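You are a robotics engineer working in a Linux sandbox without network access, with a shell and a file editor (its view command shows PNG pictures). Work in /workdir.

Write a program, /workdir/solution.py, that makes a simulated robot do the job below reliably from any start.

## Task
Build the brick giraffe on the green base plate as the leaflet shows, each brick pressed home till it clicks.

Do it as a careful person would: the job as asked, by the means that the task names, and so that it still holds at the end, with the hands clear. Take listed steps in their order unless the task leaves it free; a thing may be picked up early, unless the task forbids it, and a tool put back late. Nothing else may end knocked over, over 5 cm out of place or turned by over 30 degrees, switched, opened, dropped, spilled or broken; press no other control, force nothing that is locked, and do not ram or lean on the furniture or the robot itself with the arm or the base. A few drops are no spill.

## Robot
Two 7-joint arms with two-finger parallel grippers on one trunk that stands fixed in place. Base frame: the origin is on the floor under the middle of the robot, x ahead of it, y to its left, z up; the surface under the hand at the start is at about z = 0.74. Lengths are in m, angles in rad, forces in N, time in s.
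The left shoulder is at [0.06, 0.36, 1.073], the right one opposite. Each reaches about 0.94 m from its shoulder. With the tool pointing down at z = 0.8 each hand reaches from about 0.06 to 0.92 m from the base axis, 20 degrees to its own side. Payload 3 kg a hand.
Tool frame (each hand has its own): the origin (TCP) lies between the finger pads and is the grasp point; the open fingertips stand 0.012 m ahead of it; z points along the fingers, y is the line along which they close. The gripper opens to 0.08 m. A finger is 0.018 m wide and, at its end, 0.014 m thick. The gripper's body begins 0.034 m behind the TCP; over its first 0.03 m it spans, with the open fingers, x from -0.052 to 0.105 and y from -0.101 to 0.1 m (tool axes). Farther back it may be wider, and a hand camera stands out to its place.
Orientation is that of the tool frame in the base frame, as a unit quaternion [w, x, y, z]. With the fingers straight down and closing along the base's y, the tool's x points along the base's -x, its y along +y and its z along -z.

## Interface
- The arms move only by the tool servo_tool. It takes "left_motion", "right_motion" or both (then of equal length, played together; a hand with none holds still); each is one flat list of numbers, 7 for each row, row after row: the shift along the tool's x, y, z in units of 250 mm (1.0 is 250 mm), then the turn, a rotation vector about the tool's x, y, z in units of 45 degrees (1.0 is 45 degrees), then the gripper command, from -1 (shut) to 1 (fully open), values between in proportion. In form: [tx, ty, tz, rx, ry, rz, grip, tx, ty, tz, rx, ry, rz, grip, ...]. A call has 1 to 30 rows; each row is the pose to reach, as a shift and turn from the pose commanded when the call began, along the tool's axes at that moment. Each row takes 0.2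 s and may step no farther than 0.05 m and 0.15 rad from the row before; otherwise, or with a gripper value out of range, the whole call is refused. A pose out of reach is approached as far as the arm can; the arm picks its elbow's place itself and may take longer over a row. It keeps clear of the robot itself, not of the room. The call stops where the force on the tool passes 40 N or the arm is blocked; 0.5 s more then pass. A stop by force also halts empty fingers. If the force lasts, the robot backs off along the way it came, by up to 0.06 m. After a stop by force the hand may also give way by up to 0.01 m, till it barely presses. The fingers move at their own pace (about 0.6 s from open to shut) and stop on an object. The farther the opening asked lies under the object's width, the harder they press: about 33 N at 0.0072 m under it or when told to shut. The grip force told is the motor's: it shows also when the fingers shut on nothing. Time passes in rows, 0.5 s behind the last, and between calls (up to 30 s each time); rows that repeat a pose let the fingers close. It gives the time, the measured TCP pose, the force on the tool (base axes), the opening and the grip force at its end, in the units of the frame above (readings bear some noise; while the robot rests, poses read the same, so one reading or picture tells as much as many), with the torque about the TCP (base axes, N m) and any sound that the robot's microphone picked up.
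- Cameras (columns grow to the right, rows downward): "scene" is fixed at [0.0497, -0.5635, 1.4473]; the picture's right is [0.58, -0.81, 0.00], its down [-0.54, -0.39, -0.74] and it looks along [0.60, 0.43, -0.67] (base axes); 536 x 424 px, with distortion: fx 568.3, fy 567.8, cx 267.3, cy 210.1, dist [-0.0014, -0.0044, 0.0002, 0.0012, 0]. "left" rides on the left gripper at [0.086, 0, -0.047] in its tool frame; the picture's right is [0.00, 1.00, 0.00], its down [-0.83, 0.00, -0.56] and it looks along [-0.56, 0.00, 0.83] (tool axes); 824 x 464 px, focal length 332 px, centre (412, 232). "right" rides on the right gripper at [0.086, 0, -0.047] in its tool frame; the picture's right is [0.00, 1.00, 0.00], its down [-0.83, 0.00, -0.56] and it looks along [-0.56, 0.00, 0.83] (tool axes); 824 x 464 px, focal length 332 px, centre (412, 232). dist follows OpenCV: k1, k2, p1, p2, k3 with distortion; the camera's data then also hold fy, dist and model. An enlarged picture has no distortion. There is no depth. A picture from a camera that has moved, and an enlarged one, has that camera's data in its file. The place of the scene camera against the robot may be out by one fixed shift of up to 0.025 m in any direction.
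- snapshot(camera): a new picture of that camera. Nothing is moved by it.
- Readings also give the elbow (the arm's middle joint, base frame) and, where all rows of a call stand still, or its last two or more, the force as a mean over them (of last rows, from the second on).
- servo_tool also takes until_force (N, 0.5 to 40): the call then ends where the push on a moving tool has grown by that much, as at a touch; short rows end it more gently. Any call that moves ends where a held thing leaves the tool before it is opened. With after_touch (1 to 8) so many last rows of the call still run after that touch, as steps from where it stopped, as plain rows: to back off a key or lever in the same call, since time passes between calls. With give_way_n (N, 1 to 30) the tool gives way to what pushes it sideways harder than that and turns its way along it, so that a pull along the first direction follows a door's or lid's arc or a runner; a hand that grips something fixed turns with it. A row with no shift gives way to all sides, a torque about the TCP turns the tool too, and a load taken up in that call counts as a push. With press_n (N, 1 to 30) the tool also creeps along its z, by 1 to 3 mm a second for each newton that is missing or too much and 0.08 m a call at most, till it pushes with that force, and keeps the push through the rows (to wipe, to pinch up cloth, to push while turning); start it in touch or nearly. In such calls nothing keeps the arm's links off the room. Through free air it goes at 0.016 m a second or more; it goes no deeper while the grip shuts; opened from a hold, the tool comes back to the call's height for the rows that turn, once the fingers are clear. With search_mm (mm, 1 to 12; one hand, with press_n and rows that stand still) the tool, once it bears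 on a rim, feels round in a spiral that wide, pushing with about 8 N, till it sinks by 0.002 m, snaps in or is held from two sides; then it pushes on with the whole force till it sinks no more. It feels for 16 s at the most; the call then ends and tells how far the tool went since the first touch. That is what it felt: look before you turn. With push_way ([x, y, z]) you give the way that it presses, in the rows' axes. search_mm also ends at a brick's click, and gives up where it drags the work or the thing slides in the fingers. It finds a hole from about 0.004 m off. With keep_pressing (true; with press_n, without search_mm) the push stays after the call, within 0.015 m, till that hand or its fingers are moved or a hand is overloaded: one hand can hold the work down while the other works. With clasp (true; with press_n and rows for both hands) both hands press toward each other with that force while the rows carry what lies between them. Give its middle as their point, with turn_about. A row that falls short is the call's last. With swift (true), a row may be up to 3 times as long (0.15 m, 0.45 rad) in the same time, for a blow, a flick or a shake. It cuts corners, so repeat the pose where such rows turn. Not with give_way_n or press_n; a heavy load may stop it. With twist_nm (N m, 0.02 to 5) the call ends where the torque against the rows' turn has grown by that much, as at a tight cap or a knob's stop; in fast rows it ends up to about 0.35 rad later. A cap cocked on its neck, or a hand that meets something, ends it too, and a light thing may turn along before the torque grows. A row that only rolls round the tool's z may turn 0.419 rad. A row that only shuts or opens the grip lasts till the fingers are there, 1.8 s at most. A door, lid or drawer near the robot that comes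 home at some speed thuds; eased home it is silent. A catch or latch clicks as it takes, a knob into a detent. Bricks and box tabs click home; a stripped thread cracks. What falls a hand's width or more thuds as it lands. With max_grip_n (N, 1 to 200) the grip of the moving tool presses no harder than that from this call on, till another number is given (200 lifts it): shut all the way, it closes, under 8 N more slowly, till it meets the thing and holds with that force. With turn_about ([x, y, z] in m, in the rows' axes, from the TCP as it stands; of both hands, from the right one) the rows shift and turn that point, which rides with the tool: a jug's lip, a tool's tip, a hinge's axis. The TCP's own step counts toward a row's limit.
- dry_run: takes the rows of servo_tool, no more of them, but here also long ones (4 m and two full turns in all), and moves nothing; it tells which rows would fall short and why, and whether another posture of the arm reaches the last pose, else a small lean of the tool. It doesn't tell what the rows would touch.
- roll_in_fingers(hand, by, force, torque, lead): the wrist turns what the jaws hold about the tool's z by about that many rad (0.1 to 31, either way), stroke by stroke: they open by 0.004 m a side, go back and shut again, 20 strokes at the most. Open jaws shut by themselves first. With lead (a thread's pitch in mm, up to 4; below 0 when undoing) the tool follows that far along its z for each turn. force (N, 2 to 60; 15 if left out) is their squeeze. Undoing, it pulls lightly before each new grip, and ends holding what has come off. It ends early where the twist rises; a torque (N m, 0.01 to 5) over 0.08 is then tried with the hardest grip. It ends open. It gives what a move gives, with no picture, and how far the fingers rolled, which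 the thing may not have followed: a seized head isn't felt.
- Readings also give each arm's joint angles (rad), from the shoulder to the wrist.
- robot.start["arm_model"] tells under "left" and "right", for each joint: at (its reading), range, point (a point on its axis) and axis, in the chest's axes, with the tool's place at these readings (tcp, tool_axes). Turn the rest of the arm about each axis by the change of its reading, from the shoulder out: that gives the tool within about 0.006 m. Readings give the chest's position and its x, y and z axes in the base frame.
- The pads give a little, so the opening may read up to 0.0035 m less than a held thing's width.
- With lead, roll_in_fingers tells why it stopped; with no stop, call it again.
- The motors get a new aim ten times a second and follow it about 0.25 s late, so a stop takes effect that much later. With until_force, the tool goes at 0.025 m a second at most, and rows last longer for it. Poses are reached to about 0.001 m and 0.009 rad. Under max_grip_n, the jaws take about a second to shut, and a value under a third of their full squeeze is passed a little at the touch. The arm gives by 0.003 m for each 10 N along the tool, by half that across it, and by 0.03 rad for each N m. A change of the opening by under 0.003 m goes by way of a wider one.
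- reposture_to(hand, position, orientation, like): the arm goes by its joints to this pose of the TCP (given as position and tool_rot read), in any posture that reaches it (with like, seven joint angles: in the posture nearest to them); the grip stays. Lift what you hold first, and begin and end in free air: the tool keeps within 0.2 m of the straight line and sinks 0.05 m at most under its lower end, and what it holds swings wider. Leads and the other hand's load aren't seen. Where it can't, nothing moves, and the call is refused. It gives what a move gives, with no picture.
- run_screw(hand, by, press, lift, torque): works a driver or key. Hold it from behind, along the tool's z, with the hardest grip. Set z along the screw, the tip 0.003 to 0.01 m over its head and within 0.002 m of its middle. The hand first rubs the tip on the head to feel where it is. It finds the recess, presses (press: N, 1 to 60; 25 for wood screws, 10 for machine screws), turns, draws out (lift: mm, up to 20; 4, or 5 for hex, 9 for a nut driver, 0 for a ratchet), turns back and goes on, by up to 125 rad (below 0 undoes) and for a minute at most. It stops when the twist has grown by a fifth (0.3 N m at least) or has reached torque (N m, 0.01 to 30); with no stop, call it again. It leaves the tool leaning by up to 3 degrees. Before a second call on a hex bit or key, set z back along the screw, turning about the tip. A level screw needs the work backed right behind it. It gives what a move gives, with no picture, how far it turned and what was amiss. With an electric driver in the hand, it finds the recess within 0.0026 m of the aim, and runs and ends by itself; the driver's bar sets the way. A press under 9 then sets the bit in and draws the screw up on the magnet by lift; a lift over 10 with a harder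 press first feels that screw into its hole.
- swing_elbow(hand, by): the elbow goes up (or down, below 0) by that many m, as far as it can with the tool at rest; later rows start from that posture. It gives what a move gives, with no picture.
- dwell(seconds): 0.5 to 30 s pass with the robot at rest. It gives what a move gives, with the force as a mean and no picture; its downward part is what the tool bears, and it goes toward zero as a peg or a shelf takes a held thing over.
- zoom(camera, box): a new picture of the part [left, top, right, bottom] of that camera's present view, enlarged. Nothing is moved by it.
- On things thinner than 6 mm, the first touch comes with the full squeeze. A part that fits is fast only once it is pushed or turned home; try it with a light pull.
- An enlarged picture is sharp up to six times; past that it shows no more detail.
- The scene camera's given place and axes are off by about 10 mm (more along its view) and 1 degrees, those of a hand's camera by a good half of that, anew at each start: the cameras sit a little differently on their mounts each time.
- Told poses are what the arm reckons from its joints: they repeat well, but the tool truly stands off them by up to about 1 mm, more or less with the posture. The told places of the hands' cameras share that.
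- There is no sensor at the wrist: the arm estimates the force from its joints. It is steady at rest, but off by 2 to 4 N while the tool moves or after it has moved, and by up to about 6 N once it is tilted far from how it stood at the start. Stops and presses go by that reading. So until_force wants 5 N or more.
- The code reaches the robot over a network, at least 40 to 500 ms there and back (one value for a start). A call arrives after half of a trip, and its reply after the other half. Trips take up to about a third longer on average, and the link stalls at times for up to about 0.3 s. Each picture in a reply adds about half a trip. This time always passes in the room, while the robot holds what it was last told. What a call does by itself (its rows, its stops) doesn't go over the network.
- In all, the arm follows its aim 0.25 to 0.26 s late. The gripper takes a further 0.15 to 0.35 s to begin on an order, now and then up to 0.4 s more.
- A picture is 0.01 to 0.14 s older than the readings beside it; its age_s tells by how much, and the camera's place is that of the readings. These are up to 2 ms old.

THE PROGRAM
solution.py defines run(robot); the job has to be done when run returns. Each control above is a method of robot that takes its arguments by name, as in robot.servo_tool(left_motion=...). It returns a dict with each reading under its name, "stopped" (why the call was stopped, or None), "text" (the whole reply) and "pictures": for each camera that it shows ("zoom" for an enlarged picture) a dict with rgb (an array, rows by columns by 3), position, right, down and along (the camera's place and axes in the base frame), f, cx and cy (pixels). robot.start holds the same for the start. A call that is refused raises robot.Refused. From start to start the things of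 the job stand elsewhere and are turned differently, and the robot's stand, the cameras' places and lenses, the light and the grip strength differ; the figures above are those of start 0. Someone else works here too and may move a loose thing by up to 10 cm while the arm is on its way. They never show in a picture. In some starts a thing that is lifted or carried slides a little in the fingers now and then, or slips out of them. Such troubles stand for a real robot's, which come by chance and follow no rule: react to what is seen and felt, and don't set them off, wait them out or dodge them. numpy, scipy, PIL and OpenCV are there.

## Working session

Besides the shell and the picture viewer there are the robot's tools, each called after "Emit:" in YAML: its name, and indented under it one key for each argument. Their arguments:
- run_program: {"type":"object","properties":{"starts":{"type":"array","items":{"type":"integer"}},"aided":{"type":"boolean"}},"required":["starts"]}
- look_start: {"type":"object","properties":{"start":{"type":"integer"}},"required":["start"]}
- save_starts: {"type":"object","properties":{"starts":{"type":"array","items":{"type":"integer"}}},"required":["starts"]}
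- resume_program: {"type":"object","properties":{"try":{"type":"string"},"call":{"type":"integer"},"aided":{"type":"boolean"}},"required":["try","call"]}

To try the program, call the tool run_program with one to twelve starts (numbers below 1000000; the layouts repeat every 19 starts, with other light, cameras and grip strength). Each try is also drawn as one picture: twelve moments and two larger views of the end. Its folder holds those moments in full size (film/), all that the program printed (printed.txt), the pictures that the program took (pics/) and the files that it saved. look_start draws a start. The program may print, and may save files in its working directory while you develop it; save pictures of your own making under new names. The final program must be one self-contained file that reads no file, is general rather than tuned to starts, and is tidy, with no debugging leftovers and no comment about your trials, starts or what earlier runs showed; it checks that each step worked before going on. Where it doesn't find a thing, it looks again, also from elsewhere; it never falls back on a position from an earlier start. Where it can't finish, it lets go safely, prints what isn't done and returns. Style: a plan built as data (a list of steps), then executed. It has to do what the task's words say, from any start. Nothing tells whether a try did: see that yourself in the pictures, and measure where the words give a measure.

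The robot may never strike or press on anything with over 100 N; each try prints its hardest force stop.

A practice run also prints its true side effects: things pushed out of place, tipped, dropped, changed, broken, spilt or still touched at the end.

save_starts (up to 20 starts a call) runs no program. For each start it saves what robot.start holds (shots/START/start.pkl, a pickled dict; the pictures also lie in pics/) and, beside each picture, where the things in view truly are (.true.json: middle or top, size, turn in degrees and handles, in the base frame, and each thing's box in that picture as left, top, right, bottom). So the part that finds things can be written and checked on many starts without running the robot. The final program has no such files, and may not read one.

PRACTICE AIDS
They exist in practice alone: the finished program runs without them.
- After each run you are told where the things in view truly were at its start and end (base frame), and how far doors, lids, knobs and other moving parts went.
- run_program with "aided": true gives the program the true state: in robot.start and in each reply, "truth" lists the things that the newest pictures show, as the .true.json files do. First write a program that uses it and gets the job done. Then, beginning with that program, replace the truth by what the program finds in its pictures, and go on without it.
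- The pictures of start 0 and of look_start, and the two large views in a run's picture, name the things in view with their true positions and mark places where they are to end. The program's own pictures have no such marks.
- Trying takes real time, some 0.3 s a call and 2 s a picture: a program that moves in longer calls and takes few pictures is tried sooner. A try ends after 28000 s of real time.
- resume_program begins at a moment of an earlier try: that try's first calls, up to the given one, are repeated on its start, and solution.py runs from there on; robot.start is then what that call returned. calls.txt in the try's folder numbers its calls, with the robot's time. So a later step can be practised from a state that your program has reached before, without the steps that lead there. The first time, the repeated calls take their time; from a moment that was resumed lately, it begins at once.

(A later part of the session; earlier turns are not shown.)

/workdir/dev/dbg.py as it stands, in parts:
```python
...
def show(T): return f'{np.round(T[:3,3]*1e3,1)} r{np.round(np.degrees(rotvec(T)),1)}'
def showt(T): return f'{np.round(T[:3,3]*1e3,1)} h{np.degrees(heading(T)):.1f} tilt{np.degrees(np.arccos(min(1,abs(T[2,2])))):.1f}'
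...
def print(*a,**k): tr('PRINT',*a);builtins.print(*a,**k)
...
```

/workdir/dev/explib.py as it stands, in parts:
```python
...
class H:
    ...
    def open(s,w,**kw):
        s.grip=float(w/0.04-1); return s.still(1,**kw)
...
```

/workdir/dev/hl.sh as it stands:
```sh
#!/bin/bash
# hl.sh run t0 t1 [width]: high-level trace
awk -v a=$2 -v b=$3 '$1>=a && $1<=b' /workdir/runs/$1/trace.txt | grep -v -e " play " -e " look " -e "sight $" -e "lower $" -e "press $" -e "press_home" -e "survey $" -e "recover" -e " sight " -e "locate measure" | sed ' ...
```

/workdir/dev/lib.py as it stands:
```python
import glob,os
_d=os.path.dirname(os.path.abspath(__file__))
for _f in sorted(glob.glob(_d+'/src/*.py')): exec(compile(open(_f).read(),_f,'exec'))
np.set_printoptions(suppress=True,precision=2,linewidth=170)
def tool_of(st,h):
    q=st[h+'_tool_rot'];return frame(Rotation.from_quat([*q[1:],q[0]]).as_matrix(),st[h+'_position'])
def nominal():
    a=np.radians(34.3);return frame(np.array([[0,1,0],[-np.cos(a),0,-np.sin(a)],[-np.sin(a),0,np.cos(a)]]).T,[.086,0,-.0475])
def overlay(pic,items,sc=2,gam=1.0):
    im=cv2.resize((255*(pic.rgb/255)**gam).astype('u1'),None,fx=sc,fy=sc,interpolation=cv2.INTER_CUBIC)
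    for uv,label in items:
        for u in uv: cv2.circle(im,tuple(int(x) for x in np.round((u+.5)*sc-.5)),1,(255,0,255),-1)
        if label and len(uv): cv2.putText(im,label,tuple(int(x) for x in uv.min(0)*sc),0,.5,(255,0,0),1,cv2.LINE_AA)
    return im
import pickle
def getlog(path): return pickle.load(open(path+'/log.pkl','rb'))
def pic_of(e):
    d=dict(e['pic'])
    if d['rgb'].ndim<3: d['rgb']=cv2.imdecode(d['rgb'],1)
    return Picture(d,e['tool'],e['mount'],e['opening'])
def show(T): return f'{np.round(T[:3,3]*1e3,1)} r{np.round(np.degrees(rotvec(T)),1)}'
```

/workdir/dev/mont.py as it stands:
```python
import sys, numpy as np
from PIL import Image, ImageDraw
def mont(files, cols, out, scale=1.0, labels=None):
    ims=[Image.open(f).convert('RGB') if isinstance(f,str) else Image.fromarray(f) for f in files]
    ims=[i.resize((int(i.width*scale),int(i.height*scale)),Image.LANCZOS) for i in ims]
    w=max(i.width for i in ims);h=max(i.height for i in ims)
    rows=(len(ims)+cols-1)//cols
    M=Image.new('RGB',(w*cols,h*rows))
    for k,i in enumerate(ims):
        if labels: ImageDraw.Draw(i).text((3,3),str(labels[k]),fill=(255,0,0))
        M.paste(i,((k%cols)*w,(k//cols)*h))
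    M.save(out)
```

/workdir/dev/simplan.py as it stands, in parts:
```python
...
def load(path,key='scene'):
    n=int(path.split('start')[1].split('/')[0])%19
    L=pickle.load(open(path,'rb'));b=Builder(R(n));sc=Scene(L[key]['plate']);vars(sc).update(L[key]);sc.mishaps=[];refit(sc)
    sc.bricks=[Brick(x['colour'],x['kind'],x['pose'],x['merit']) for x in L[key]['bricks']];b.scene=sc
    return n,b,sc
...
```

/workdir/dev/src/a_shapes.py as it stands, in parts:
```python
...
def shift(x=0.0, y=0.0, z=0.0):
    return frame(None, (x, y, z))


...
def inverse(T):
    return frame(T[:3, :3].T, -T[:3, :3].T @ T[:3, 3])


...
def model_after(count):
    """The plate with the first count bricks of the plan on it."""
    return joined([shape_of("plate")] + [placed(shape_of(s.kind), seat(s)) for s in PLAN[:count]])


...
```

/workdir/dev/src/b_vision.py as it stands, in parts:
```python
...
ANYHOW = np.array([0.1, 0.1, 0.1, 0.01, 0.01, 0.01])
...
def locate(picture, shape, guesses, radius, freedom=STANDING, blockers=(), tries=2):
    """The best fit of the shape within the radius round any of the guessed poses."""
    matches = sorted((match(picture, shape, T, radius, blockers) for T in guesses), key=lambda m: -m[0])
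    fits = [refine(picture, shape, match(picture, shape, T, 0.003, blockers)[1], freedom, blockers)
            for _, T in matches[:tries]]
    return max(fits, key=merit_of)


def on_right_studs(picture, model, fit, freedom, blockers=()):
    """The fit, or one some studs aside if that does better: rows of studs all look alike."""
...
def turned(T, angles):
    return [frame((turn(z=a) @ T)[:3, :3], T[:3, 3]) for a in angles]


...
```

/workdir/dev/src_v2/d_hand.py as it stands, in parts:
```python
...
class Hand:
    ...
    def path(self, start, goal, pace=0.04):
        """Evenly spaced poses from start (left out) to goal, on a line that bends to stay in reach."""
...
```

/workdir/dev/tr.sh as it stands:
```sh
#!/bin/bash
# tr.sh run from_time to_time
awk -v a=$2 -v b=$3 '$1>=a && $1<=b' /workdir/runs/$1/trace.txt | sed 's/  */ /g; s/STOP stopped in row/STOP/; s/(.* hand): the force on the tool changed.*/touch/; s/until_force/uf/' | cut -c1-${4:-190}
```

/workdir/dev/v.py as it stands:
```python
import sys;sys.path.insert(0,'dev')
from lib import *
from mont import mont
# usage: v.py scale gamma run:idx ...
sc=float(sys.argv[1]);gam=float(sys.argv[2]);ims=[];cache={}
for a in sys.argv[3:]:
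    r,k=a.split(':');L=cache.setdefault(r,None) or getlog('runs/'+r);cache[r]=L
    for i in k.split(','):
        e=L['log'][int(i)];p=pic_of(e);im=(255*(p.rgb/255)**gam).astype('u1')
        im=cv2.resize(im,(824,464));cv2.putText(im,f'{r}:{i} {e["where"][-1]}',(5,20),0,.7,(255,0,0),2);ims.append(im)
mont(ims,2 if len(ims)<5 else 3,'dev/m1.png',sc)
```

```bash
cd /workdir; dev/tr.sh 013_start35 0 80 220 | head -50; grep -h "mount" runs/013_start*/trace.txt | cut -c1-170
```

```text
 4.0 play l 14 [ 478.3 211.4 1100.3] h-0.0 tilt14.3 err [-1.7 11.4 0.3] F [-1.5 0.5 -0.3] op 0.0801 g 0.0 
 6.1 play r 12 [ 528.6 62.5 1042.8] h0.1 tilt0.1 err [ 48.6 262.5 -57.2] F [0.3 1.8 1. ] op 0.0801 g 0.0 STOP 3 (right hand): the force on the tool passed its limit 
 6.1 look 0 left f=332
 6.1 look 1 right f=332
 15.8 play l 8 [ 459.9 478.6 1101.3] h0.2 tilt0.2 err [-0.1 -0.2 1.3] F [ 0.3 0.3 -2.6] op 0.0801 g 0.1 
 17.9 play r 7 [532.2 151.5 853.5] h-25.8 tilt10.3 err [ 0.4 -0. 0. ] F [-0.7 0.6 0.9] op 0.0801 g 0.1 
 17.9 look 2 right f=332
 23.8 play r 15 [563.3 129.2 857.2] h43.9 tilt24.8 err [ 0.1 -0.5 0.1] F [0.1 2. 1.5] op 0.0801 g 0.1 
 23.8 look 3 right f=332
 29.7 play r 12 [557.8 150.6 859.3] h124.6 tilt20.1 err [-0.3 -0.2 0.2] F [-0.6 0.6 0.1] op 0.0801 g 0.2 
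 29.7 look 4 right f=332
 35.5 play r 14 [586.4 144.9 858.3] h-155.9 tilt0.2 err [ 0.4 0.3 -0.4] F [0.3 1.6 0. ] op 0.0801 g 0.0 
 35.5 look 5 right f=332
 35.5 mount 4 [ 82.4 -1.8 -35.5] r[-26.6 -26.2 86.6] plate [568.6 134.5 748.7] r[0. 0. 3.5] 2.61
 35.5 PRINT trouble: the views of the base plate disagree
 40.6 play l 10 [ 478.7 201.6 1100.6] h-0.0 tilt14.8 err [-1.3 1.6 0.6] F [-0.5 2.2 -0.5] op 0.0801 g 0.0 
 42.4 play r 30 [586.6 144.5 858.5] h-156.0 tilt0.1 err [ 83.8 270.7 -241.5] F [-0.3 1.2 1.6] op 0.0801 g 0.0 
 42.4 PRINT trouble: a call was refused: row 1 steps farther than a row can; nothing moved
 43.9 play l 4 [ 479. 202.1 1100.5] h0.0 tilt14.8 err [-1. 2.1 0.5] F [-0.1 2.3 -1.5] op 0.0801 g 0.0 
 45.7 play r 30 [586.6 144.5 858.5] h-156.0 tilt0.1 err [ 83.8 270.7 -241.5] F [-0.1 1. 1.7] op 0.0801 g 0.1 
 45.7 PRINT trouble: a call was refused: row 1 steps farther than a row can; nothing moved
 47.2 play l 4 [ 479. 202.1 1100.5] h0.0 tilt14.8 err [-1. 2.1 0.5] F [-0.5 2.7 -1.7] op 0.0801 g 0.1 
 49.0 play r 30 [586.6 144.5 858.5] h-156.0 tilt0.1 err [ 83.8 270.7 -241.5] F [-0.1 1. 1.8] op 0.0801 g 0.1 
 49.0 PRINT trouble: a call was refused: row 1 steps farther than a row can; nothing moved
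 50.5 play l 4 [ 479. 202.1 1100.5] h0.0 tilt14.8 err [-1. 2.1 0.5] F [-0.4 3.2 -2. ] op 0.0801 g 0.0 
 52.3 play r 30 [586.6 144.5 858.5] h-156.0 tilt0.1 err [ 83.8 270.7 -241.5] F [0. 1.4 1.7] op 0.0801 g 0.1 
 52.3 PRINT trouble: a call was refused: row 1 steps farther than a row can; nothing moved
 53.8 play l 4 [ 479. 202.1 1100.5] h0.0 tilt14.8 err [-1. 2.1 0.5] F [-0.5 3.2 -1.9] op 0.0801 g 0.0 
 55.6 play r 30 [586.6 144.5 858.5] h-156.0 tilt0.1 err [ 83.8 270.7 -241.5] F [-0.3 1.3 1.3] op 0.0801 g 0.1 
 55.6 PRINT trouble: a call was refused: row 1 steps farther than a row can; nothing moved
 57.1 play l 4 [ 478.9 202.1 1100.5] h0.0 tilt14.8 err [-1.1 2.1 0.5] F [-0.6 2.9 -1.7] op 0.0801 g 0.0 
 58.9 play r 30 [586.6 144.5 858.5] h-156.0 tilt0.1 err [ 83.8 270.7 -241.5] F [-0.3 1.3 1.6] op 0.0801 g 0.0 
 58.9 PRINT trouble: a call was refused: row 1 steps farther than a row can; nothing moved
 60.4 play l 4 [ 479. 202.1 1100.5] h0.0 tilt14.8 err [-1. 2.1 0.5] F [-0.3 3.3 -1.7] op 0.0801 g 0.1 
 62.2 play r 30 [586.6 144.5 858.5] h-156.0 tilt0.1 err [ 83.8 270.7 -241.5] F [0.6 1. 1.1] op 0.0801 g 0.1 
 62.2 PRINT trouble: a call was refused: row 1 steps farther than a row can; nothing moved
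 65.3 play l 8 [ 461.4 478.3 1100.1] h-0.3 tilt0.1 err [ 1.4 -0.5 0.1] F [-0.4 0.9 -1.6] op 0.0801 g 0.0 
 73.0 play r 27 [ 461.8 -405.8 1100.2] h0.2 tilt0.1 err [ 1.8 -0.6 0.2] F [-0.2 1.6 1.7] op 0.0801 g 0.0 
 73.0 PRINT not done: leaflet step 2, black 2x2
 73.0 PRINT not done: leaflet step 2, black 2x2
 73.0 PRINT not done: leaflet step 2, light green 2x2
 73.0 PRINT not done: leaflet step 3, yellow 2x2
 73.0 PRINT not done: leaflet step 3, yellow 2x2
 73.0 PRINT not done: leaflet step 4, yellow 2x2
 73.0 PRINT not done: leaflet step 4, yellow 2x2
 73.0 PRINT not done: leaflet step 5, yellow 2x6
 73.0 PRINT not done: leaflet step 6, yellow 2x2
 73.0 PRINT not done: leaflet step 6, brown 2x2
 73.0 PRINT not done: leaflet step 6, yellow 2x2 slope
 73.0 PRINT not done: leaflet step 7, brown 2x2
   34.9 mount 4 [ 82.7  -0.2 -51.1] r[-27.5 -26.6  87.4] plate [ 607.  -148.2  748.6] r[  0.    0.  -88.6] 0.49
   66.3 mount 4 [ 78.8   3.5 -46. ] r[-26.3 -26.7  87. ] plate [ 607.  -148.1  748.8] r[  0.    0.  -88.4] 0.4
   29.8 mount 4 [ 80.4  -6.8 -37.6] r[-27.  -26.7  86.8] plate [ 707.9 -136.8  749. ] r[ 0.   0.  90.6] 0.4
   58.5 mount 4 [ 82.2  -2.6 -39.3] r[-26.6 -27.2  87. ] plate [ 708.6 -137.   748.9] r[ 0.   0.  90.9] 0.37
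   35.4 mount 4 [ 83.3   4.  -45.9] r[-26.8 -26.4  87.1] plate [606.9 -97.9 749.1] r[  0.    0.  -88.7] 0.69
   67.6 mount 4 [ 88.6  -2.9 -47.5] r[-26.6 -27.   87.3] plate [607.4 -99.  749. ] r[  0.    0.  -88.4] 0.72
   36.9 mount 4 [ 80.8   1.6 -48.1] r[-27.2 -27.4  87.1] plate [ 707.2 -147.9  748.7] r[ 0.   0.  91.4] 0.56
   70.9 mount 4 [ 83.7   2.2 -53.5] r[-26.9 -26.7  87.2] plate [ 707.7 -148.7  747.8] r[ 0.   0.  91.1] 0.88
   42.4 mount 4 [ 76.4  -7.2 -46.3] r[-26.4 -26.5  87.4] plate [453.    1.2 748.9] r[ 0.   0.  10.9] 0.53
   78.1 mount 4 [ 86.4  -0.8 -44.5] r[-26.7 -26.6  86.8] plate [452.5   1.2 748.6] r[ 0.   0.  10.4] 0.7
   35.5 mount 4 [ 82.4  -1.8 -35.5] r[-26.6 -26.2  86.6] plate [568.6 134.5 748.7] r[0.  0.  3.5] 2.61
   35.1 mount 4 [ 76.9  -6.7 -45. ] r[-26.9 -27.2  87.3] plate [457.2 -98.3 748.9] r[ 0.   0.  91.5] 0.49
   68.7 mount 4 [ 79.9  -5.9 -49.8] r[-27.  -27.3  86.6] plate [456.6 -98.2 746.8] r[ 0.   0.  92.1] 3.38
  113.8 mount 4 [ 76.8  -6.3 -44.9] r[-26.9 -27.2  87.5] plate [457.3 -98.1 748.7] r[  0.    0.  -88.8] 0.37
  148.8 mount 4 [ 80.4  -5.7 -52.2] r[-27.  -27.2  87.2] plate [457. -98. 749.] r[  0.    0.  -88.5] 0.67
   33.0 mount 4 [ 84.7   1.9 -44.8] r[-26.9 -26.2  87.5] plate [ 690.8 -144.3  748.9] r[0.  0.  3.3] 0.63
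   61.5 mount 4 [ 85.2  -1.3 -54.4] r[-26.9 -27.3  87.1] plate [ 690.8 -143.9  748.9] r[0.  0.  3.6] 0.76
```

```bash
cd /workdir; python3 dev/v.py 1 .7 013_start21:17,18,19; grep -n -E "t ?= ?13[3-9]|13[3-9]\.[0-9]" runs/013_start21/calls.txt | cut -c1-420 | head; ls runs/013_start21 runs/013_start21/film; grep -E "^ *13[67]\.[0-9]" runs/013_start21/trace.txt | cut -c1-300
```

```text
45:45 133.2 s servo_tool
46:46 133.4 s snapshot
47:47 136.4 s servo_tool
48:48 137.6 s servo_tool
49:49 139.3 s servo_tool
runs/013_start21:
calls.txt
film
film.png
log.pkl
pics
printed.txt
solution.py
trace.txt

runs/013_start21/film:
00_0s.png
01_23s.png
02_45s.png
03_60s.png
04_82s.png
05_116s.png
06_140s.png
07_176s.png
08_222s.png
09_249s.png
10_299s.png
11_335s.png
  136.4     play r 4 {'until_force': 9} [ 605.6 -100.1  782.7] h91.5 tilt0.3 err [ 0.1 -0.1  0.2] F [ 1.7 -0.4  0.6] op 0.0309 g 26.9  
  137.6     play r 7 {'until_force': 6} [ 605.7 -100.   782.3] h91.5 tilt0.2 err [ 0.2 -0.  10.3] F [0.6 0.6 1.1] op 0.0309 g 27.1 STOP stopped in row 2 (right hand): the force on the tool changed by as muc 
  137.6   -> lower rel [0.  0.2 8.8] r[-0.   0.  -0.1]
  137.6 press 
  137.6   -> press False rel [0.  0.2 8.8] r[-0.   0.  -0.1]
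```

View /workdir/dev/m1.png

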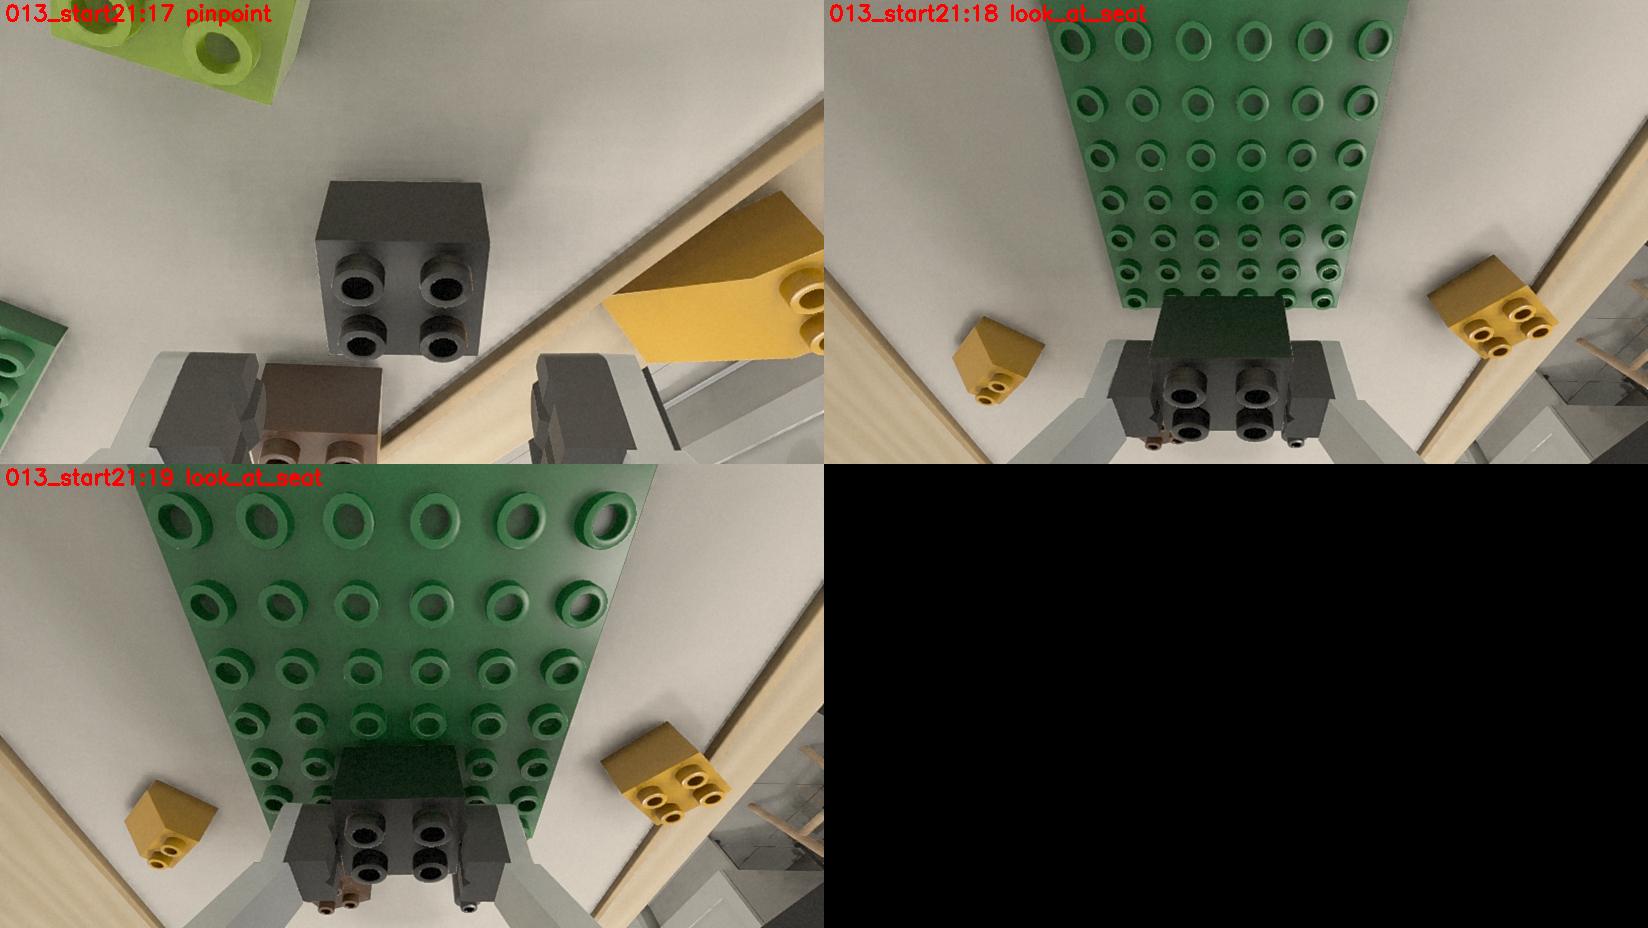

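```bash
cd /workdir; grep -n "PRINT\|carry_out" runs/013_start37/trace.txt | cut -c1-110 | awk '{$1="";print}' | tr '\n' ';' | sed 's/carry_out ========//g; s/PRINT trouble//g; s/  */ /g'; echo; cat > dev/t27.py <<'E'
import sys;sys.path.insert(0,'dev')
from simplan import *
for r,ids in (('013_start35',range(2,6)),('013_start36',range(6,10))):
    L=getlog('runs/'+r);model=model_after(0);S=[]
    for i in ids:
        e=L['log'][i];p=pic_of(e);pl=e['scene']['plate']
        guesses=[shift(z=z)@T for z in(-.009,-.003,.003,.009) for T in turned(pl,(-.015,.015))]
        f=on_right_studs(p,model,locate(p,model,guesses,.016,ANYHOW,tries=3),ANYHOW)
        print(r,i,e['hand'],round(f.support,2),round(f.seen,2),show(inverse(pl)@f.pose),showt(e['tool']) if 0 else '',np.round(e['joints'],2))
E
python3 dev/t27.py; python3 - <<'E'
import pickle,numpy as np
for n in range(19):
    s=pickle.load(open(f'/workdir/shots/{n}/start.pkl','rb'));print(n,np.round(s['left_position'],2),np.round(s['right_position'],2),end=' | ')
E
```

```text
 103.9 0 black 2x2; 130.9 1 black 2x2; 150.2 2 light green 2x2; 170.7 3 yellow 2x2; 190.0 4 yellow 2x2; 209.0 5 yellow 2x2; 228.6 6 yellow 2x2; 248.8 7 yellow 2x6; 295.9 8 yellow 2x2; 350.3 9 brown 2x2; 360.5 : the brick slipped out of the fingers; 393.8 9 brown 2x2; 418.4 10 yellow 2x2 slope; 446.9 11 brown 2x2; 666.2 : no brick comes to hand; 682.4 11 brown 2x2; 798.7 12 yellow 2x2 slope; 846.8 13 yellow 2x2; 906.7 14 brown 2x2; 964.7 15 yellow 2x2; 1025.0 16 yellow 2x3; 1079.3 17 yellow 2x3 slope; 1112.9 18 black horn; 1171.2 : the model is not where it was; 1214.0 18 black horn; 1247.4 19 black horn; 1261.7 : the brick slipped out of the fingers; 1277.0 19 black horn; 1330.0 : the model is not where it was; 1351.5 19 black horn; 1387.9 : the model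 is not where it was; 1409.4 19 black horn; 1438.3 : the model is not where it was; 1459.7 19 black horn; 1490.3 : the model is not where it was; 1512.0 19 black horn; 1541.7 : the model is not where it was; 1563.5 19 black horn; 1594.7 : the model is not where it was; 1616.7 19 black horn; 1647.2 : the model is not where it was; 1658.5 PRINT no click was heard: leaflet step 10, yellow 2x3 slope; 1658.5 PRINT not done: leaflet step 11, black horn; 1658.5 PRINT 19 of 20 bricks are built in;
013_start35 2 right 0.84 3.54 [-2.8  3.  11.7] r[-0.2 -0.4  0. ]  [ 0.51  0.75  0.42  1.62 -0.61  0.86  1.68]
013_start35 3 right 0.82 3.88 [ 2.4  2.  12.7] r[ 0.  -0.7 -0. ]  [ 0.5   1.21  0.63  0.78 -0.53  1.72  0.18]
013_start35 4 right 0.69 3.91 [-1.3 -0.2 11.6] r[ 0.4 -1.4 -0.1]  [ 0.38  0.97  0.72  1.35 -0.97  1.28 -0.85]
013_start35 5 right 0.8 3.69 [ 4.2 -1.5 12.6] r[-0.1  0.4  0. ]  [ 0.1   1.13  1.    1.35 -0.97  1.18 -2.37]
013_start36 6 right 0.59 3.66 [11.1  3.8 -3.6] r[ 0.3 -1.4  1. ]  [ 0.15  0.2   0.49  2.52 -0.61  0.48  1.83]
013_start36 7 right 0.83 3.92 [ 2.2 10.9 -2.3] r[0.7 0.1 0.2]  [-0.11  0.55  0.73  2.03 -0.37  1.18  0.26]
013_start36 8 right 0.79 3.85 [-10.1   4.2  -3.2] r[-0.   0.7  0.3]  [ 0.31  0.25  0.37  2.36 -0.65  0.76 -0.77]
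013_start36 9 right 0.78 3.94 [-6.  -7.6 -5.6] r[-0.4  0.1  0.4]  [-0.16  0.3   0.69  2.4  -0.36  0.53 -2.55]
0 [0.52 0.23 1.02] [ 0.61 -0.24  1.06] | 1 [0.55 0.16 1.07] [ 0.5  -0.31  1.02] | 2 [0.5  0.26 1.05] [ 0.47 -0.23  1.  ] | 3 [0.59 0.27 1.07] [ 0.54 -0.2   1.  ] | 4 [0.43 0.5  1.07] [ 0.68 -0.03  1.02] | 5 [0.45 0.26 1.08] [ 0.62 -0.26  1.09] | 6 [0.49 0.15 1.07] [ 0.49 -0.24  1.  ] | 7 [0.54 0.34 0.99] [ 0.63 -0.28  1.02] | 8 [0.55 0.28 0.99] [ 0.54 -0.12  1.  ] | 9 [0.6  0.34 1.05] [ 0.56 -0.14  1.07] | 10 [0.48 0.28 1.06] [ 0.6  -0.19  0.99] | 11 [0.48 0.2  1.02] [ 0.64 -0.2   1.08] | 12 [0.6  0.27 1.  ] [ 0.5  -0.27  0.98] | 13 [0.59 0.35 1.02] [ 0.52 -0.16  1.  ] | 14 [0.52 0.38 1.  ] [ 0.52 -0.12  1.09] | 15 [0.5  0.35 1.07] [ 0.55 -0.11  1.07] | 16 [0.45 0.47 1.05] [0.41 0.05 1.05] | 17 [0.51 0.2  1.  ] [ 0.63 -0.24  1.01] | 18 [0.57 0.31 1.06] [ 0.48 -0.22  1.06] | 
```

```bash
cd /workdir; dev/hl.sh 013_start37 446 800 150 | grep -v "locate" | head -50; dev/tr.sh 013_start37 1090 1113 170 | grep -v "locate pinpoint"
```

```text
 446.9 carry_out ======== 11 brown 2x2
 446.9 pick left brown 2x2 [714.1 119.5 749.2] h54.8 t0.0 up 1.00 grip [ 0. 0. 18.5] h-0.0 t0.0 open 0.045 cost 0.00
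 454.7 lay_down [646.9 -50.8 749.2] h-55.0 t0.0
 463.2 pick left brown 2x2 [647.6 -51.3 749.2] h-55.0 t0.0 up 1.00 grip [ 0. 0. 18.5] h-0.0 t11.5 open 0.045 cost 0.20
 470.7 lay_down [646.9 -50.8 749.2] h-55.0 t0.0
 477.5 pick right brown 2x2 [647.5 -50.6 749.2] h-55.0 t0.0 up 1.00 grip [ 0. 0. 18.5] h-0.0 t0.0 open 0.045 cost 0.83
 486.2 inspect brown 2x2 [647. -51. 760.] up 1.00 m0.000
 490.9 -> inspect ['brown 2x2 [647. -51. 760.] up 1.00 m0.151']
 490.9 pick left brown 2x2 [647.3 -50.8 749.2] h35.3 t0.0 up 1.00 grip [ 0. 0. 18.5] h-0.0 t11.5 open 0.045 cost 0.20
 505.8 lay_down [646.9 -50.8 749.2] h-55.0 t0.0
 512.6 pick left brown 2x2 [647.2 -51. 749.2] h-55.0 t0.0 up 1.00 grip [ 0. 0. 18.5] h-0.0 t11.5 open 0.045 cost 0.20
 520.0 lay_down [646.9 -50.8 749.2] h-55.0 t0.0
 526.8 pick left brown 2x2 [648.3 -50.8 749.2] h-55.0 t0.0 up 1.00 grip [ 0. 0. 18.5] h-0.0 t11.5 open 0.045 cost 0.20
 534.0 lay_down [646.9 -50.8 749.2] h-55.0 t0.0
 540.5 pick left brown 2x2 [647.5 -51.2 749.2] h-55.0 t0.0 up 1.00 grip [ 0. 0. 18.5] h-0.0 t11.5 open 0.045 cost 0.20
 547.8 lay_down [646.9 -50.8 749.2] h-55.0 t0.0
 554.4 pick left brown 2x2 [648. -50.8 749.2] h-55.0 t0.0 up 1.00 grip [ 0. 0. 18.5] h-0.0 t11.5 open 0.045 cost 0.20
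 561.7 lay_down [646.9 -50.8 749.2] h-55.0 t0.0
 568.5 pick right brown 2x2 [647.3 -50.5 749.2] h-55.0 t0.0 up 1.00 grip [ 0. 0. 18.5] h-0.0 t0.0 open 0.045 cost 0.82
 577.2 inspect brown 2x2 [647. -50. 760.] up 1.00 m0.000
 581.8 -> inspect ['brown 2x2 [648. -51. 760.] up 1.00 m0.167']
 581.8 pick left brown 2x2 [647.8 -51.1 749.2] h35.3 t0.0 up 1.00 grip [ 0. 0. 18.5] h-0.0 t11.5 open 0.045 cost 0.20
 597.7 lay_down [646.9 -50.8 749.2] h-55.0 t0.0
 604.1 pick right brown 2x2 [647.6 -50.7 749.2] h-55.0 t0.0 up 1.00 grip [ 0. 0. 18.5] h-0.0 t0.0 open 0.045 cost 0.84
 613.0 inspect brown 2x2 [648. -51. 760.] up 1.00 m0.000
 617.6 -> inspect ['brown 2x2 [647. -51. 760.] up 1.00 m0.153']
 617.6 pick left brown 2x2 [647.5 -51. 749.2] h35.9 t0.0 up 1.00 grip [ 0. 0. 18.5] h-0.0 t11.5 open 0.045 cost 0.20
 632.4 lay_down [646.9 -50.8 749.2] h-55.0 t0.0
 638.8 pick left brown 2x2 [647.8 -51. 749.2] h-55.0 t0.0 up 1.00 grip [ 0. 0. 18.5] h-0.0 t11.5 open 0.045 cost 0.20
 646.1 lay_down [646.9 -50.8 749.2] h-55.0 t0.0
 652.9 pick right brown 2x2 [647.4 -50.2 749.2] h-55.0 t0.0 up 1.00 grip [ 0. 0. 18.5] h-0.0 t0.0 open 0.045 cost 0.81
 661.6 inspect brown 2x2 [647. -50. 760.] up 1.00 m0.000
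 666.2 -> inspect ['brown 2x2 [646. -51. 760.] up 1.00 m0.160']
 666.2 PRINT trouble: no brick comes to hand
 682.4 -> survey plate [ 696.1 -141.3 749.1] h3.1 t0.0 stock {('black', None): 2}
 682.4 carry_out ======== 11 brown 2x2
 682.4 pick left brown 2x2 [646.2 -52.1 749.1] h35.5 t0.0 up 1.00 grip [ 0. 0. 18.5] h-0.0 t11.5 open 0.045 cost 0.20
 712.9 lay_down [647. -50.5 749.1] h-55.0 t0.0
 719.8 pick left brown 2x2 [647.5 -50.9 749.1] h-55.0 t0.0 up 1.00 grip [ 0. 0. 18.5] h-0.0 t11.5 open 0.045 cost 0.20
 727.1 lay_down [647. -50.5 749.1] h-55.0 t0.0
 733.5 pick left brown 2x2 [647.8 -51.1 749.1] h-55.0 t0.0 up 1.00 grip [ 0. 0. 18.5] h-0.0 t11.5 open 0.045 cost 0.20
 740.8 lay_down [647. -50.5 749.1] h-55.0 t0.0
 747.6 pick left brown 2x2 [648. -51. 749.1] h-55.0 t0.0 up 1.00 grip [ 0. 0. 18.5] h-0.0 t11.5 open 0.045 cost 0.20
 755.0 lay_down [647. -50.5 749.1] h-55.0 t0.0
 761.5 pick right brown 2x2 [647.7 -50.3 749.1] h-55.0 t0.0 up 1.00 grip [ 0. 0. 18.5] h-0.0 t0.0 open 0.045 cost 0.82
 770.2 inspect brown 2x2 [648. -50. 760.] up 1.00 m0.000
 774.9 -> inspect ['brown 2x2 [648. -50. 760.] up 1.00 m0.165']
 774.9 pick right brown 2x2 [647.6 -50.5 749.1] h35.1 t0.0 up 1.00 grip [ 0. 0. 18.5] h-0.0 t0.0 open 0.045 cost 0.65
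 793.8 -> lower rel [0.2 0.2 2.6] r[-0.1 0.1 -0. ]
 796.0 -> press True rel [ 0.5 0.4 -0.6] r[-0.1 0. -0. ]
 1091.9 play r 4 [ 703.3 -338.1 798. ] h3.6 tilt0.4 err [-0.5 -0.5 0.4] F [ 0.6 3.3 -1.7] op 0.0458 g 0.0 
 1091.9 look 99 right f=697
 1094.6 play r 5 {'uf': 9} [ 703.4 -337.6 767.2] h3.6 tilt0.3 err [-0.4 -0. -0.4] F [ 0.6 3.5 -0.1] op 0.0458 g 0.1 
 1096.3 play r 1 [ 703.3 -337.5 767.3] h3.6 tilt0.3 err [-0.1 0.1 0.1] F [ 0.6 3.4 -0.2] op 0.0307 g 42.3 
 1103.0 play r 30 [ 724.8 -138.1 1004.1] h-177.1 tilt0.4 err [ 1.2 0.7 -0.6] F [-0.1 1.6 -1.5] op 0.0307 g 41.7 
 1103.0 sight 
 1103.0 look 100 right f=563
 1103.0 locate measure sup 0.67 seen 0.27 [ 0.2 -0.2 0.3] r[ 0.1 -0.4 -0. ]
 1103.0 locate measure sup 0.67 seen 0.27 [ 8.3 -0.1 -1.2] r[ 0.2 -23.3 0. ]
 1103.0 locate sight sup 0.74 seen 0.48 [1.9 0.4 1.4] r[-0. 0. -0.2]
 1103.0 -> sight plate [ 701. -139.5 749.2] h2.9 tilt0.0 grip [ 0.4 0.1 17.9] h-179.8 tilt0.7
 1103.0 lower 
 1105.8 play r 4 {'uf': 9} [ 725.1 -138.2 975.5] h-176.6 tilt0.6 err [-0.2 -0.1 0.7] F [0.2 2.1 0.1] op 0.0307 g 42.0 
 1108.0 play r 7 {'uf': 6} [ 725.4 -138.2 968.8] h-177.1 tilt1.0 err [ 0.1 -0.1 4.5] F [-0.5 2.5 0.8] op 0.0307 g 41.6 STOP 7 touch
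 1108.0 -> lower rel [-0. -0.1 3. ] r[-0.2 0.2 -0.2]
 1108.0 press 
 1110.2 play r 8 {'press_n': 30} [ 726.2 -137.4 965.5] h-177.1 tilt0.9 err [ 0.8 0.8 -3.3] F [-3.5 0.7 30. ] op 0.0307 g 41.7 HEARD click
 1110.2 -> press True rel [ 0.9 0.6 -0.3] r[-0.3 0.1 -0.2]
 1110.2 press_home 
 1110.2 -> press_home click
 1112.9 play r 4 [ 724.5 -138.3 992.3] h-177.0 tilt0.9 err [ -1.7 -0.9 -18.2] F [ 1.7 3. -0.6] op 0.0437 g 0.0 HEARD pop
 1112.9 carry_out ======== 18 black horn
 1112.9 pick left black horn [479.9 169.9 749.1] h-0.0 tilt0.0 up 1.00 grip [ 0. 0. 18.5] h-0.0 tilt0.0 open 0.030 cost 0.08
```

```bash
cd /workdir; dev/tr.sh 013_start37 1150 1340 150 | grep -v "locate pinpoint" | grep -v "f=332" | awk '!/play/ || /press_n|uf|STOP|HEARD/' | head -64; dev/tr.sh 013_start37 477 487 150; grep -h "pop" runs/01[0-3]*/trace.txt | cut -c1-200
```

```text
 1151.5 sight 
 1151.5 look 103 right f=628
 1151.5 locate measure sup 0.63 seen 0.09 [-0.3 -0.2 0.7] r[ 0.3 0. -0. ]
 1151.5 locate measure sup 0.63 seen 0.09 [-8.4 -0.1 -0.7] r[ 0.3 23. 0.1]
 1151.5 locate sight sup 0.55 seen 0.55 [0.7 0.5 1.2] r[-0. 0. -0.8]
 1151.5 -> sight plate [ 701.6 -139. 750.5] h2.1 tilt0.0 grip [ 0. -0.1 18. ] h-0.1 tilt0.1
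 1151.5 lower 
 1154.3 play r 4 {'uf': 9} [ 709.8 -146.7 995.3] h2.4 tilt0.3 err [-0.2 0. 0.1] F [ 1.6 2.6 -1.2] op 0.0144 g 42.3 
 1156.6 play r 7 {'uf': 6} [ 710.2 -146.7 989.7] h1.9 tilt0.3 err [0.2 0. 5. ] F [ 2. 2. -0.8] op 0.0144 g 41.7 STOP 7 touch
 1156.6 -> lower rel [0.2 0.1 3.5] r[ 0.2 -0. -0.1]
 1156.6 press 
 1158.8 play r 8 {'press_n': 10} [ 710.3 -146.8 989.6] h1.9 tilt0.7 err [ 0.1 -0.1 -0.1] F [1.3 1.4 9.8] op 0.0144 g 42.1 
 1158.8 -> press False rel [ 0.5 -0. 3.4] r[ 0.3 -0.5 -0.1]
 1161.4 sight 
 1161.4 look 104 right f=622
 1161.4 locate measure sup 0.64 seen 0.09 [ 0.3 0.1 -0.2] r[ 0.1 0.1 -0. ]
 1161.4 locate measure sup 0.64 seen 0.09 [-8. 0.1 -1.7] r[ 0.1 23. 0. ]
 1161.4 locate sight sup 0.55 seen 0.54 [ 0.1 -0.3 -0.7] r[-0. 0. 0.6]
 1161.4 -> sight plate [ 701.8 -139.3 749.8] h2.7 tilt0.0 grip [-0.3 -0.1 18.2] h-0.1 tilt0.2
 1161.4 lower 
 1164.3 play r 4 {'uf': 9} [ 710.1 -146.6 994.4] h2.4 tilt0.3 err [ 0.2 0.4 -0.4] F [ 1.2 2.4 -2.1] op 0.0144 g 42.0 
 1166.5 play r 7 {'uf': 6} [ 710.5 -147.1 989.6] h2.9 tilt0.4 err [ 0.6 -0.1 5.3] F [ 0.9 1.3 -0.8] op 0.0144 g 41.7 STOP 7 touch
 1166.5 -> lower rel [ 0.6 -0. 3.8] r[0.4 0. 0.3]
 1166.5 press 
 1168.8 play r 8 {'press_n': 10} [ 710.3 -147.1 988.7] h2.9 tilt0.5 err [-0.2 0. -0.9] F [1.2 0.9 8.6] op 0.0144 g 41.4 
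 1168.8 -> press False rel [ 0.5 -0. 2.9] r[ 0.4 -0.2 0.3]
 1171.2 sight 
 1171.2 look 105 right f=621
 1171.2 locate measure sup 0.61 seen 0.08 [-0.1 0. 1.1] r[ 0.1 -0.1 0. ]
 1171.2 locate measure sup 0.61 seen 0.08 [-7.9 0. -0.4] r[ 0.1 22.8 -0. ]
 1171.2 locate sight sup 0.53 seen 0.54 [ 0.3 0.3 -0. ] r[-0. 0. -0.1]
 1171.2 PRINT trouble: the model is not where it was
 1171.2 recover 
 1171.2 lay_down [ 647. -424.4 749.1] h54.0 tilt0.0
 1178.2 play r 9 {'uf': 6} [ 646.8 -425.1 766.7] h54.0 tilt0.1 err [-0.2 -0.5 3.5] F [0.6 2.9 0.2] op 0.0149 g 42.1 STOP 9 touch
 1180.3 survey 
 1194.4 inspect black None [726. 311. 752.] up 1.00 m0.000
 1214.0 -> inspect ['black horn [721. 313. 752.] up 1.00 m0.057']
 1214.0 -> survey plate [ 698.6 -139.4 749.8] h2.3 tilt0.0 stock {('black', None): 2}
 1214.0 carry_out ======== 18 black horn
 1214.0 pick right black horn [ 647.1 -424. 749.8] h0.0 tilt0.0 up 1.00 grip [ 0. 0. 18.5] h-0.0 tilt0.0 open 0.030 cost 0.48
 1220.2 look 111 right f=1041
 1222.7 play r 5 {'uf': 9} [ 645.9 -424.6 767.9] h-0.3 tilt0.2 err [-0.6 0.4 -0.4] F [-0.3 1.1 1.2] op 0.0293 g 0.0 
 1227.8 sight 
 1227.8 look 112 right f=615
 1227.8 locate measure sup 0.65 seen 0.09 [ 0.2 0.4 -0.2] r[-0.4 0.1 -0. ]
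 1227.8 locate measure sup 0.65 seen 0.09 [-8.2 0.4 -1.9] r[-0.3 23.1 0.2]
 1227.8 locate sight sup 0.57 seen 0.55 [3.4 0.1 0.1] r[-0. 0. 0.3]
 1227.8 -> sight plate [ 702. -139.2 749.9] h2.6 tilt0.0 grip [-0.9 -0.2 18.4] h-0.4 tilt0.7
 1227.8 lower 
 1230.8 play r 4 {'uf': 9} [ 708.9 -147.1 995.3] h2.1 tilt0.5 err [-0.5 -0.1 0.2] F [1.9 1.4 0.2] op 0.0146 g 41.8 
 1232.9 play r 7 {'uf': 6} [ 709.9 -146.9 989.8] h2.1 tilt0.9 err [0.5 0.1 5.2] F [2.4 0.8 0.5] op 0.0146 g 42.1 STOP 7 touch
 1232.9 -> lower rel [0.5 0.1 3.7] r[ 0. -0.2 -0.1]
 1232.9 press 
 1235.1 play r 8 {'press_n': 10} [ 710. -146.8 989.6] h2.0 tilt1.3 err [ 0.1 0.1 -0.2] F [ 2.3 0.6 10.6] op 0.0146 g 42.1 
 1235.1 -> press False rel [0.8 0.2 3.5] r[ 0. -0.7 -0.3]
 1237.7 sight 
 1237.7 look 113 right f=628
 1237.7 locate measure sup 0.67 seen 0.09 [ 0.1 -0. -0.1] r[-0.1 0.1 -0. ]
 1237.7 locate measure sup 0.67 seen 0.09 [-8.3 0. -1.9] r[ 0. 23.1 0.3]
 1237.7 locate sight sup 0.58 seen 0.55 [ 0.8 -0.1 -0.6] r[-0. 0. 0.2]
 1237.7 -> sight plate [ 702.8 -139.2 749.2] h2.8 tilt0.0 grip [-1.1 -0.2 18.6] h-0.5 tilt0.9
 1237.7 lower 
 1240.6 play r 4 {'uf': 9} [ 710.4 -147.3 994.7] h2.2 tilt1.2 err [ 0.3 -0.2 0.1] F [ 1.2 1.5 -0.9] op 0.0146 g 42.4 
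 477.5 play l 4 [646.7 -50.4 810.3] h-55.2 tilt11.8 err [-1. 0. -2.7] F [ 2.6 0.4 -0.3] op 0.0437 g 0.1 
 477.5 pick right brown 2x2 [647.5 -50.6 749.2] h-55.0 tilt0.0 up 1.00 grip [ 0. 0. 18.5] h-0.0 tilt0.0 open 0.045 cost 0.83
 482.0 play l 15 [ 459.6 341.5 1100. ] h0.1 tilt0.3 err [-0.4 -1. 0. ] F [ 1.1 -1.7 -1.5] op 0.0437 g 0.1 
 486.2 play r 18 [647.8 -50.6 797.3] h-55.0 tilt0.1 err [ 0.3 0. -0.4] F [1.9 3. 1.3] op 0.0458 g 0.1 
 486.2 look 49 right f=599
 486.2 locate pinpoint sup 0.64 seen 0.40 [ 0.7 -0.3 -0.5] r[-0. 0. 0.3]
 486.2 locate pinpoint sup 0.64 seen 0.40 [-0. 0. 0.] r[-0. 0. 0.]
 486.2 locate pinpoint sup 0.59 seen 0.27 [0. 0. 0.] r[-0. -0. 0.]
 486.2 locate pinpoint sup 0.49 seen 0.31 [-0.1 -0.1 -0.1] r[ 0. -0. -0.1]
 486.2 locate pinpoint sup 0.53 seen 0.31 [0. 0. 0.] r[ 0. -0. 0.]
 486.2 locate pinpoint sup 0.51 seen 0.31 [-0.1 0.2 -0.2] r[ 0. -0. 0.1]
 486.2 inspect brown 2x2 [647. -51. 760.] up 1.00 m0.000
  748.3     play l 8 {'press_n': 25, 'search_mm': 3} [ 620.4 -166.2  988.2] h-97.5 tilt1.4 err [0.  3.6 0.4] F [-1.8  0.5  1.4] op 0.015 g 32.9 STOP stopped in row 8 (left hand): it sank and bears aga
  640.1     play r 20  [ 506.4 -246.7  967.8] h123.3 tilt2.1 err [ 27.7 135.2 186.3] F [-0.5  0.8  2.4] op 0.031 g 41.6 STOP stopped in row 8 (right hand): the force on the tool passed its limit  HEAR
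  642.7     play r 9  [ 511.4 -266.8  961.5] h111.8 tilt3.5 err [ 32.7 115.1 180. ] F [ 0.2 -0.3  6.3] op 0.0313 g 41.7 STOP stopped in row 3 (right hand): the force on the tool passed its limit  HEAR
  647.5     play r 7  [ 480.4 -378.3  790.3] h57.8 tilt0.3 err [1.7 3.6 8.8] F [ 0.1 -0.4  1.4] op 0.0313 g 42.2 STOP stopped in row 7 (right hand): the force on the tool passed its limit  HEARD pop
  807.0     play l 20  [416.9 -40.4 953.4] h-53.9 tilt2.1 err [  14.1 -103.6  171.6] F [-0.2  0.6  3.7] op 0.0314 g 41.0 STOP stopped in row 11 (left hand): the force on the tool passed its limit  HEA
  808.4     play l 7  [416.8 -27.6 943. ] h-60.4 tilt3.0 err [ 14.  -90.8 161.2] F [-0.5  1.1 -2. ] op 0.0314 g 41.4 STOP stopped in row 3 (left hand): the force on the tool passed its limit a HEARD c
  810.8     play l 7  [403.1  59.8 783.9] h-99.4 tilt1.4 err [ 0.3 -3.4  2.1] F [ 0.7 -1.2 -0.3] op 0.0312 g 41.6 STOP stopped in row 7 (left hand): the force on the tool passed its limit a HEARD pop,
  673.2     play r 13  [ 530.7 -177.6  963.7] h76.3 tilt2.0 err [ 14.4 153.9 182.7] F [0.  2.1 2. ] op 0.0312 g 31.3 STOP stopped in row 6 (right hand): the force on the tool passed its limit  HEARD c
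  676.5     play r 7  [ 535.9 -210.2  950.4] h74.0 tilt3.8 err [ 19.6 121.3 169.4] F [-1.7  0.5  1.3] op 0.0316 g 31.1 STOP stopped in row 3 (right hand): the force on the tool passed its limit  HEARD
  678.5     play r 7  [ 516.8 -331.5  780.2] h64.5 tilt1.1 err [ 0.5 -0.  -0.8] F [-0.5  1.6 -1.2] op 0.0313 g 31.0  HEARD pop, pop, click, thud
  827.2     play r 13  [ 544.7 -156.7  965.9] h80.0 tilt2.0 err [ 31.2 152.1 184.7] F [ 1.8 -0.4  2.5] op 0.0307 g 44.8 STOP stopped in row 6 (right hand): the force on the tool passed its limit  HEAR
  828.2     play r 8  [ 544.6 -169.   963.7] h79.1 tilt3.5 err [ 31.1 139.8 182.5] F [-0.9 -1.6 -3.5] op 0.031 g 45.3 STOP stopped in row 2 (right hand): the force on the tool passed its limit  HEARD 
  830.2     play r 7  [ 546.1 -199.8  944.5] h76.9 tilt4.5 err [ 32.6 109.  163.3] F [ 1.8  0.7 -1.2] op 0.0314 g 44.9 STOP stopped in row 3 (right hand): the force on the tool passed its limit  HEARD
  832.9     play r 2  [ 516.5 -304.4  794.1] h68.0 tilt0.7 err [ 3.   4.4 12.9] F [0.1 0.2 1.9] op 0.0314 g 45.4 STOP stopped in row 2 (right hand): the force on the tool passed its limit  HEARD click
 1164.7     play l 8 {'press_n': 10} [ 501.2 -127.5  991.3] h-86.8 tilt9.3 err [ 0.2  0.8 -0.2] F [-1.3 -0.5  8.8] op 0.0152 g 22.9  HEARD pop, click
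 1446.0     play l 7 {'until_force': 6} [ 501.7 -132.6  990.5] h-87.1 tilt0.1 err [ 0.2 -0.9 10.4] F [-0.2  0.   0.7] op 0.015 g 23.3 STOP stopped in row 5 (left hand): the force on the tool changed b
  594.6     play r 8 {'press_n': 30} [ 717.1 -119.1  884.1] h91.1 tilt0.9 err [ 0.7  0.7 -4.6] F [-4.9 -3.3 28.7] op 0.0315 g 20.2  HEARD click, pop, pop
  601.5   -> press_home click, pop, popclick, click
  589.4     play r 8 {'press_n': 30} [483.   10.2 968.9] h10.6 tilt0.5 err [ 1.8  1.2 -1. ] F [-1.6 -2.2 30.4] op 0.0311 g 24.9  HEARD pop
 1112.9     play r 4  [ 724.5 -138.3  992.3] h-177.0 tilt0.9 err [ -1.7  -0.9 -18.2] F [ 1.7  3.  -0.6] op 0.0437 g 0.0  HEARD pop
 1245.2     play r 8 {'press_n': 10} [ 710.7 -146.6  986. ] h2.2 tilt0.9 err [-0.1  0.1 -0.1] F [0.2 2.  8.8] op 0.0146 g 42.1  HEARD pop, click
 1245.2   -> press_home clickpop, click
 1258.4     play l 1  [721.2 313.3 759.8] h-89.8 tilt0.2 err [0. 0. 0.] F [ 1.1 -0.2 -0.4] op 0.0146 g 42.3  HEARD pop
```

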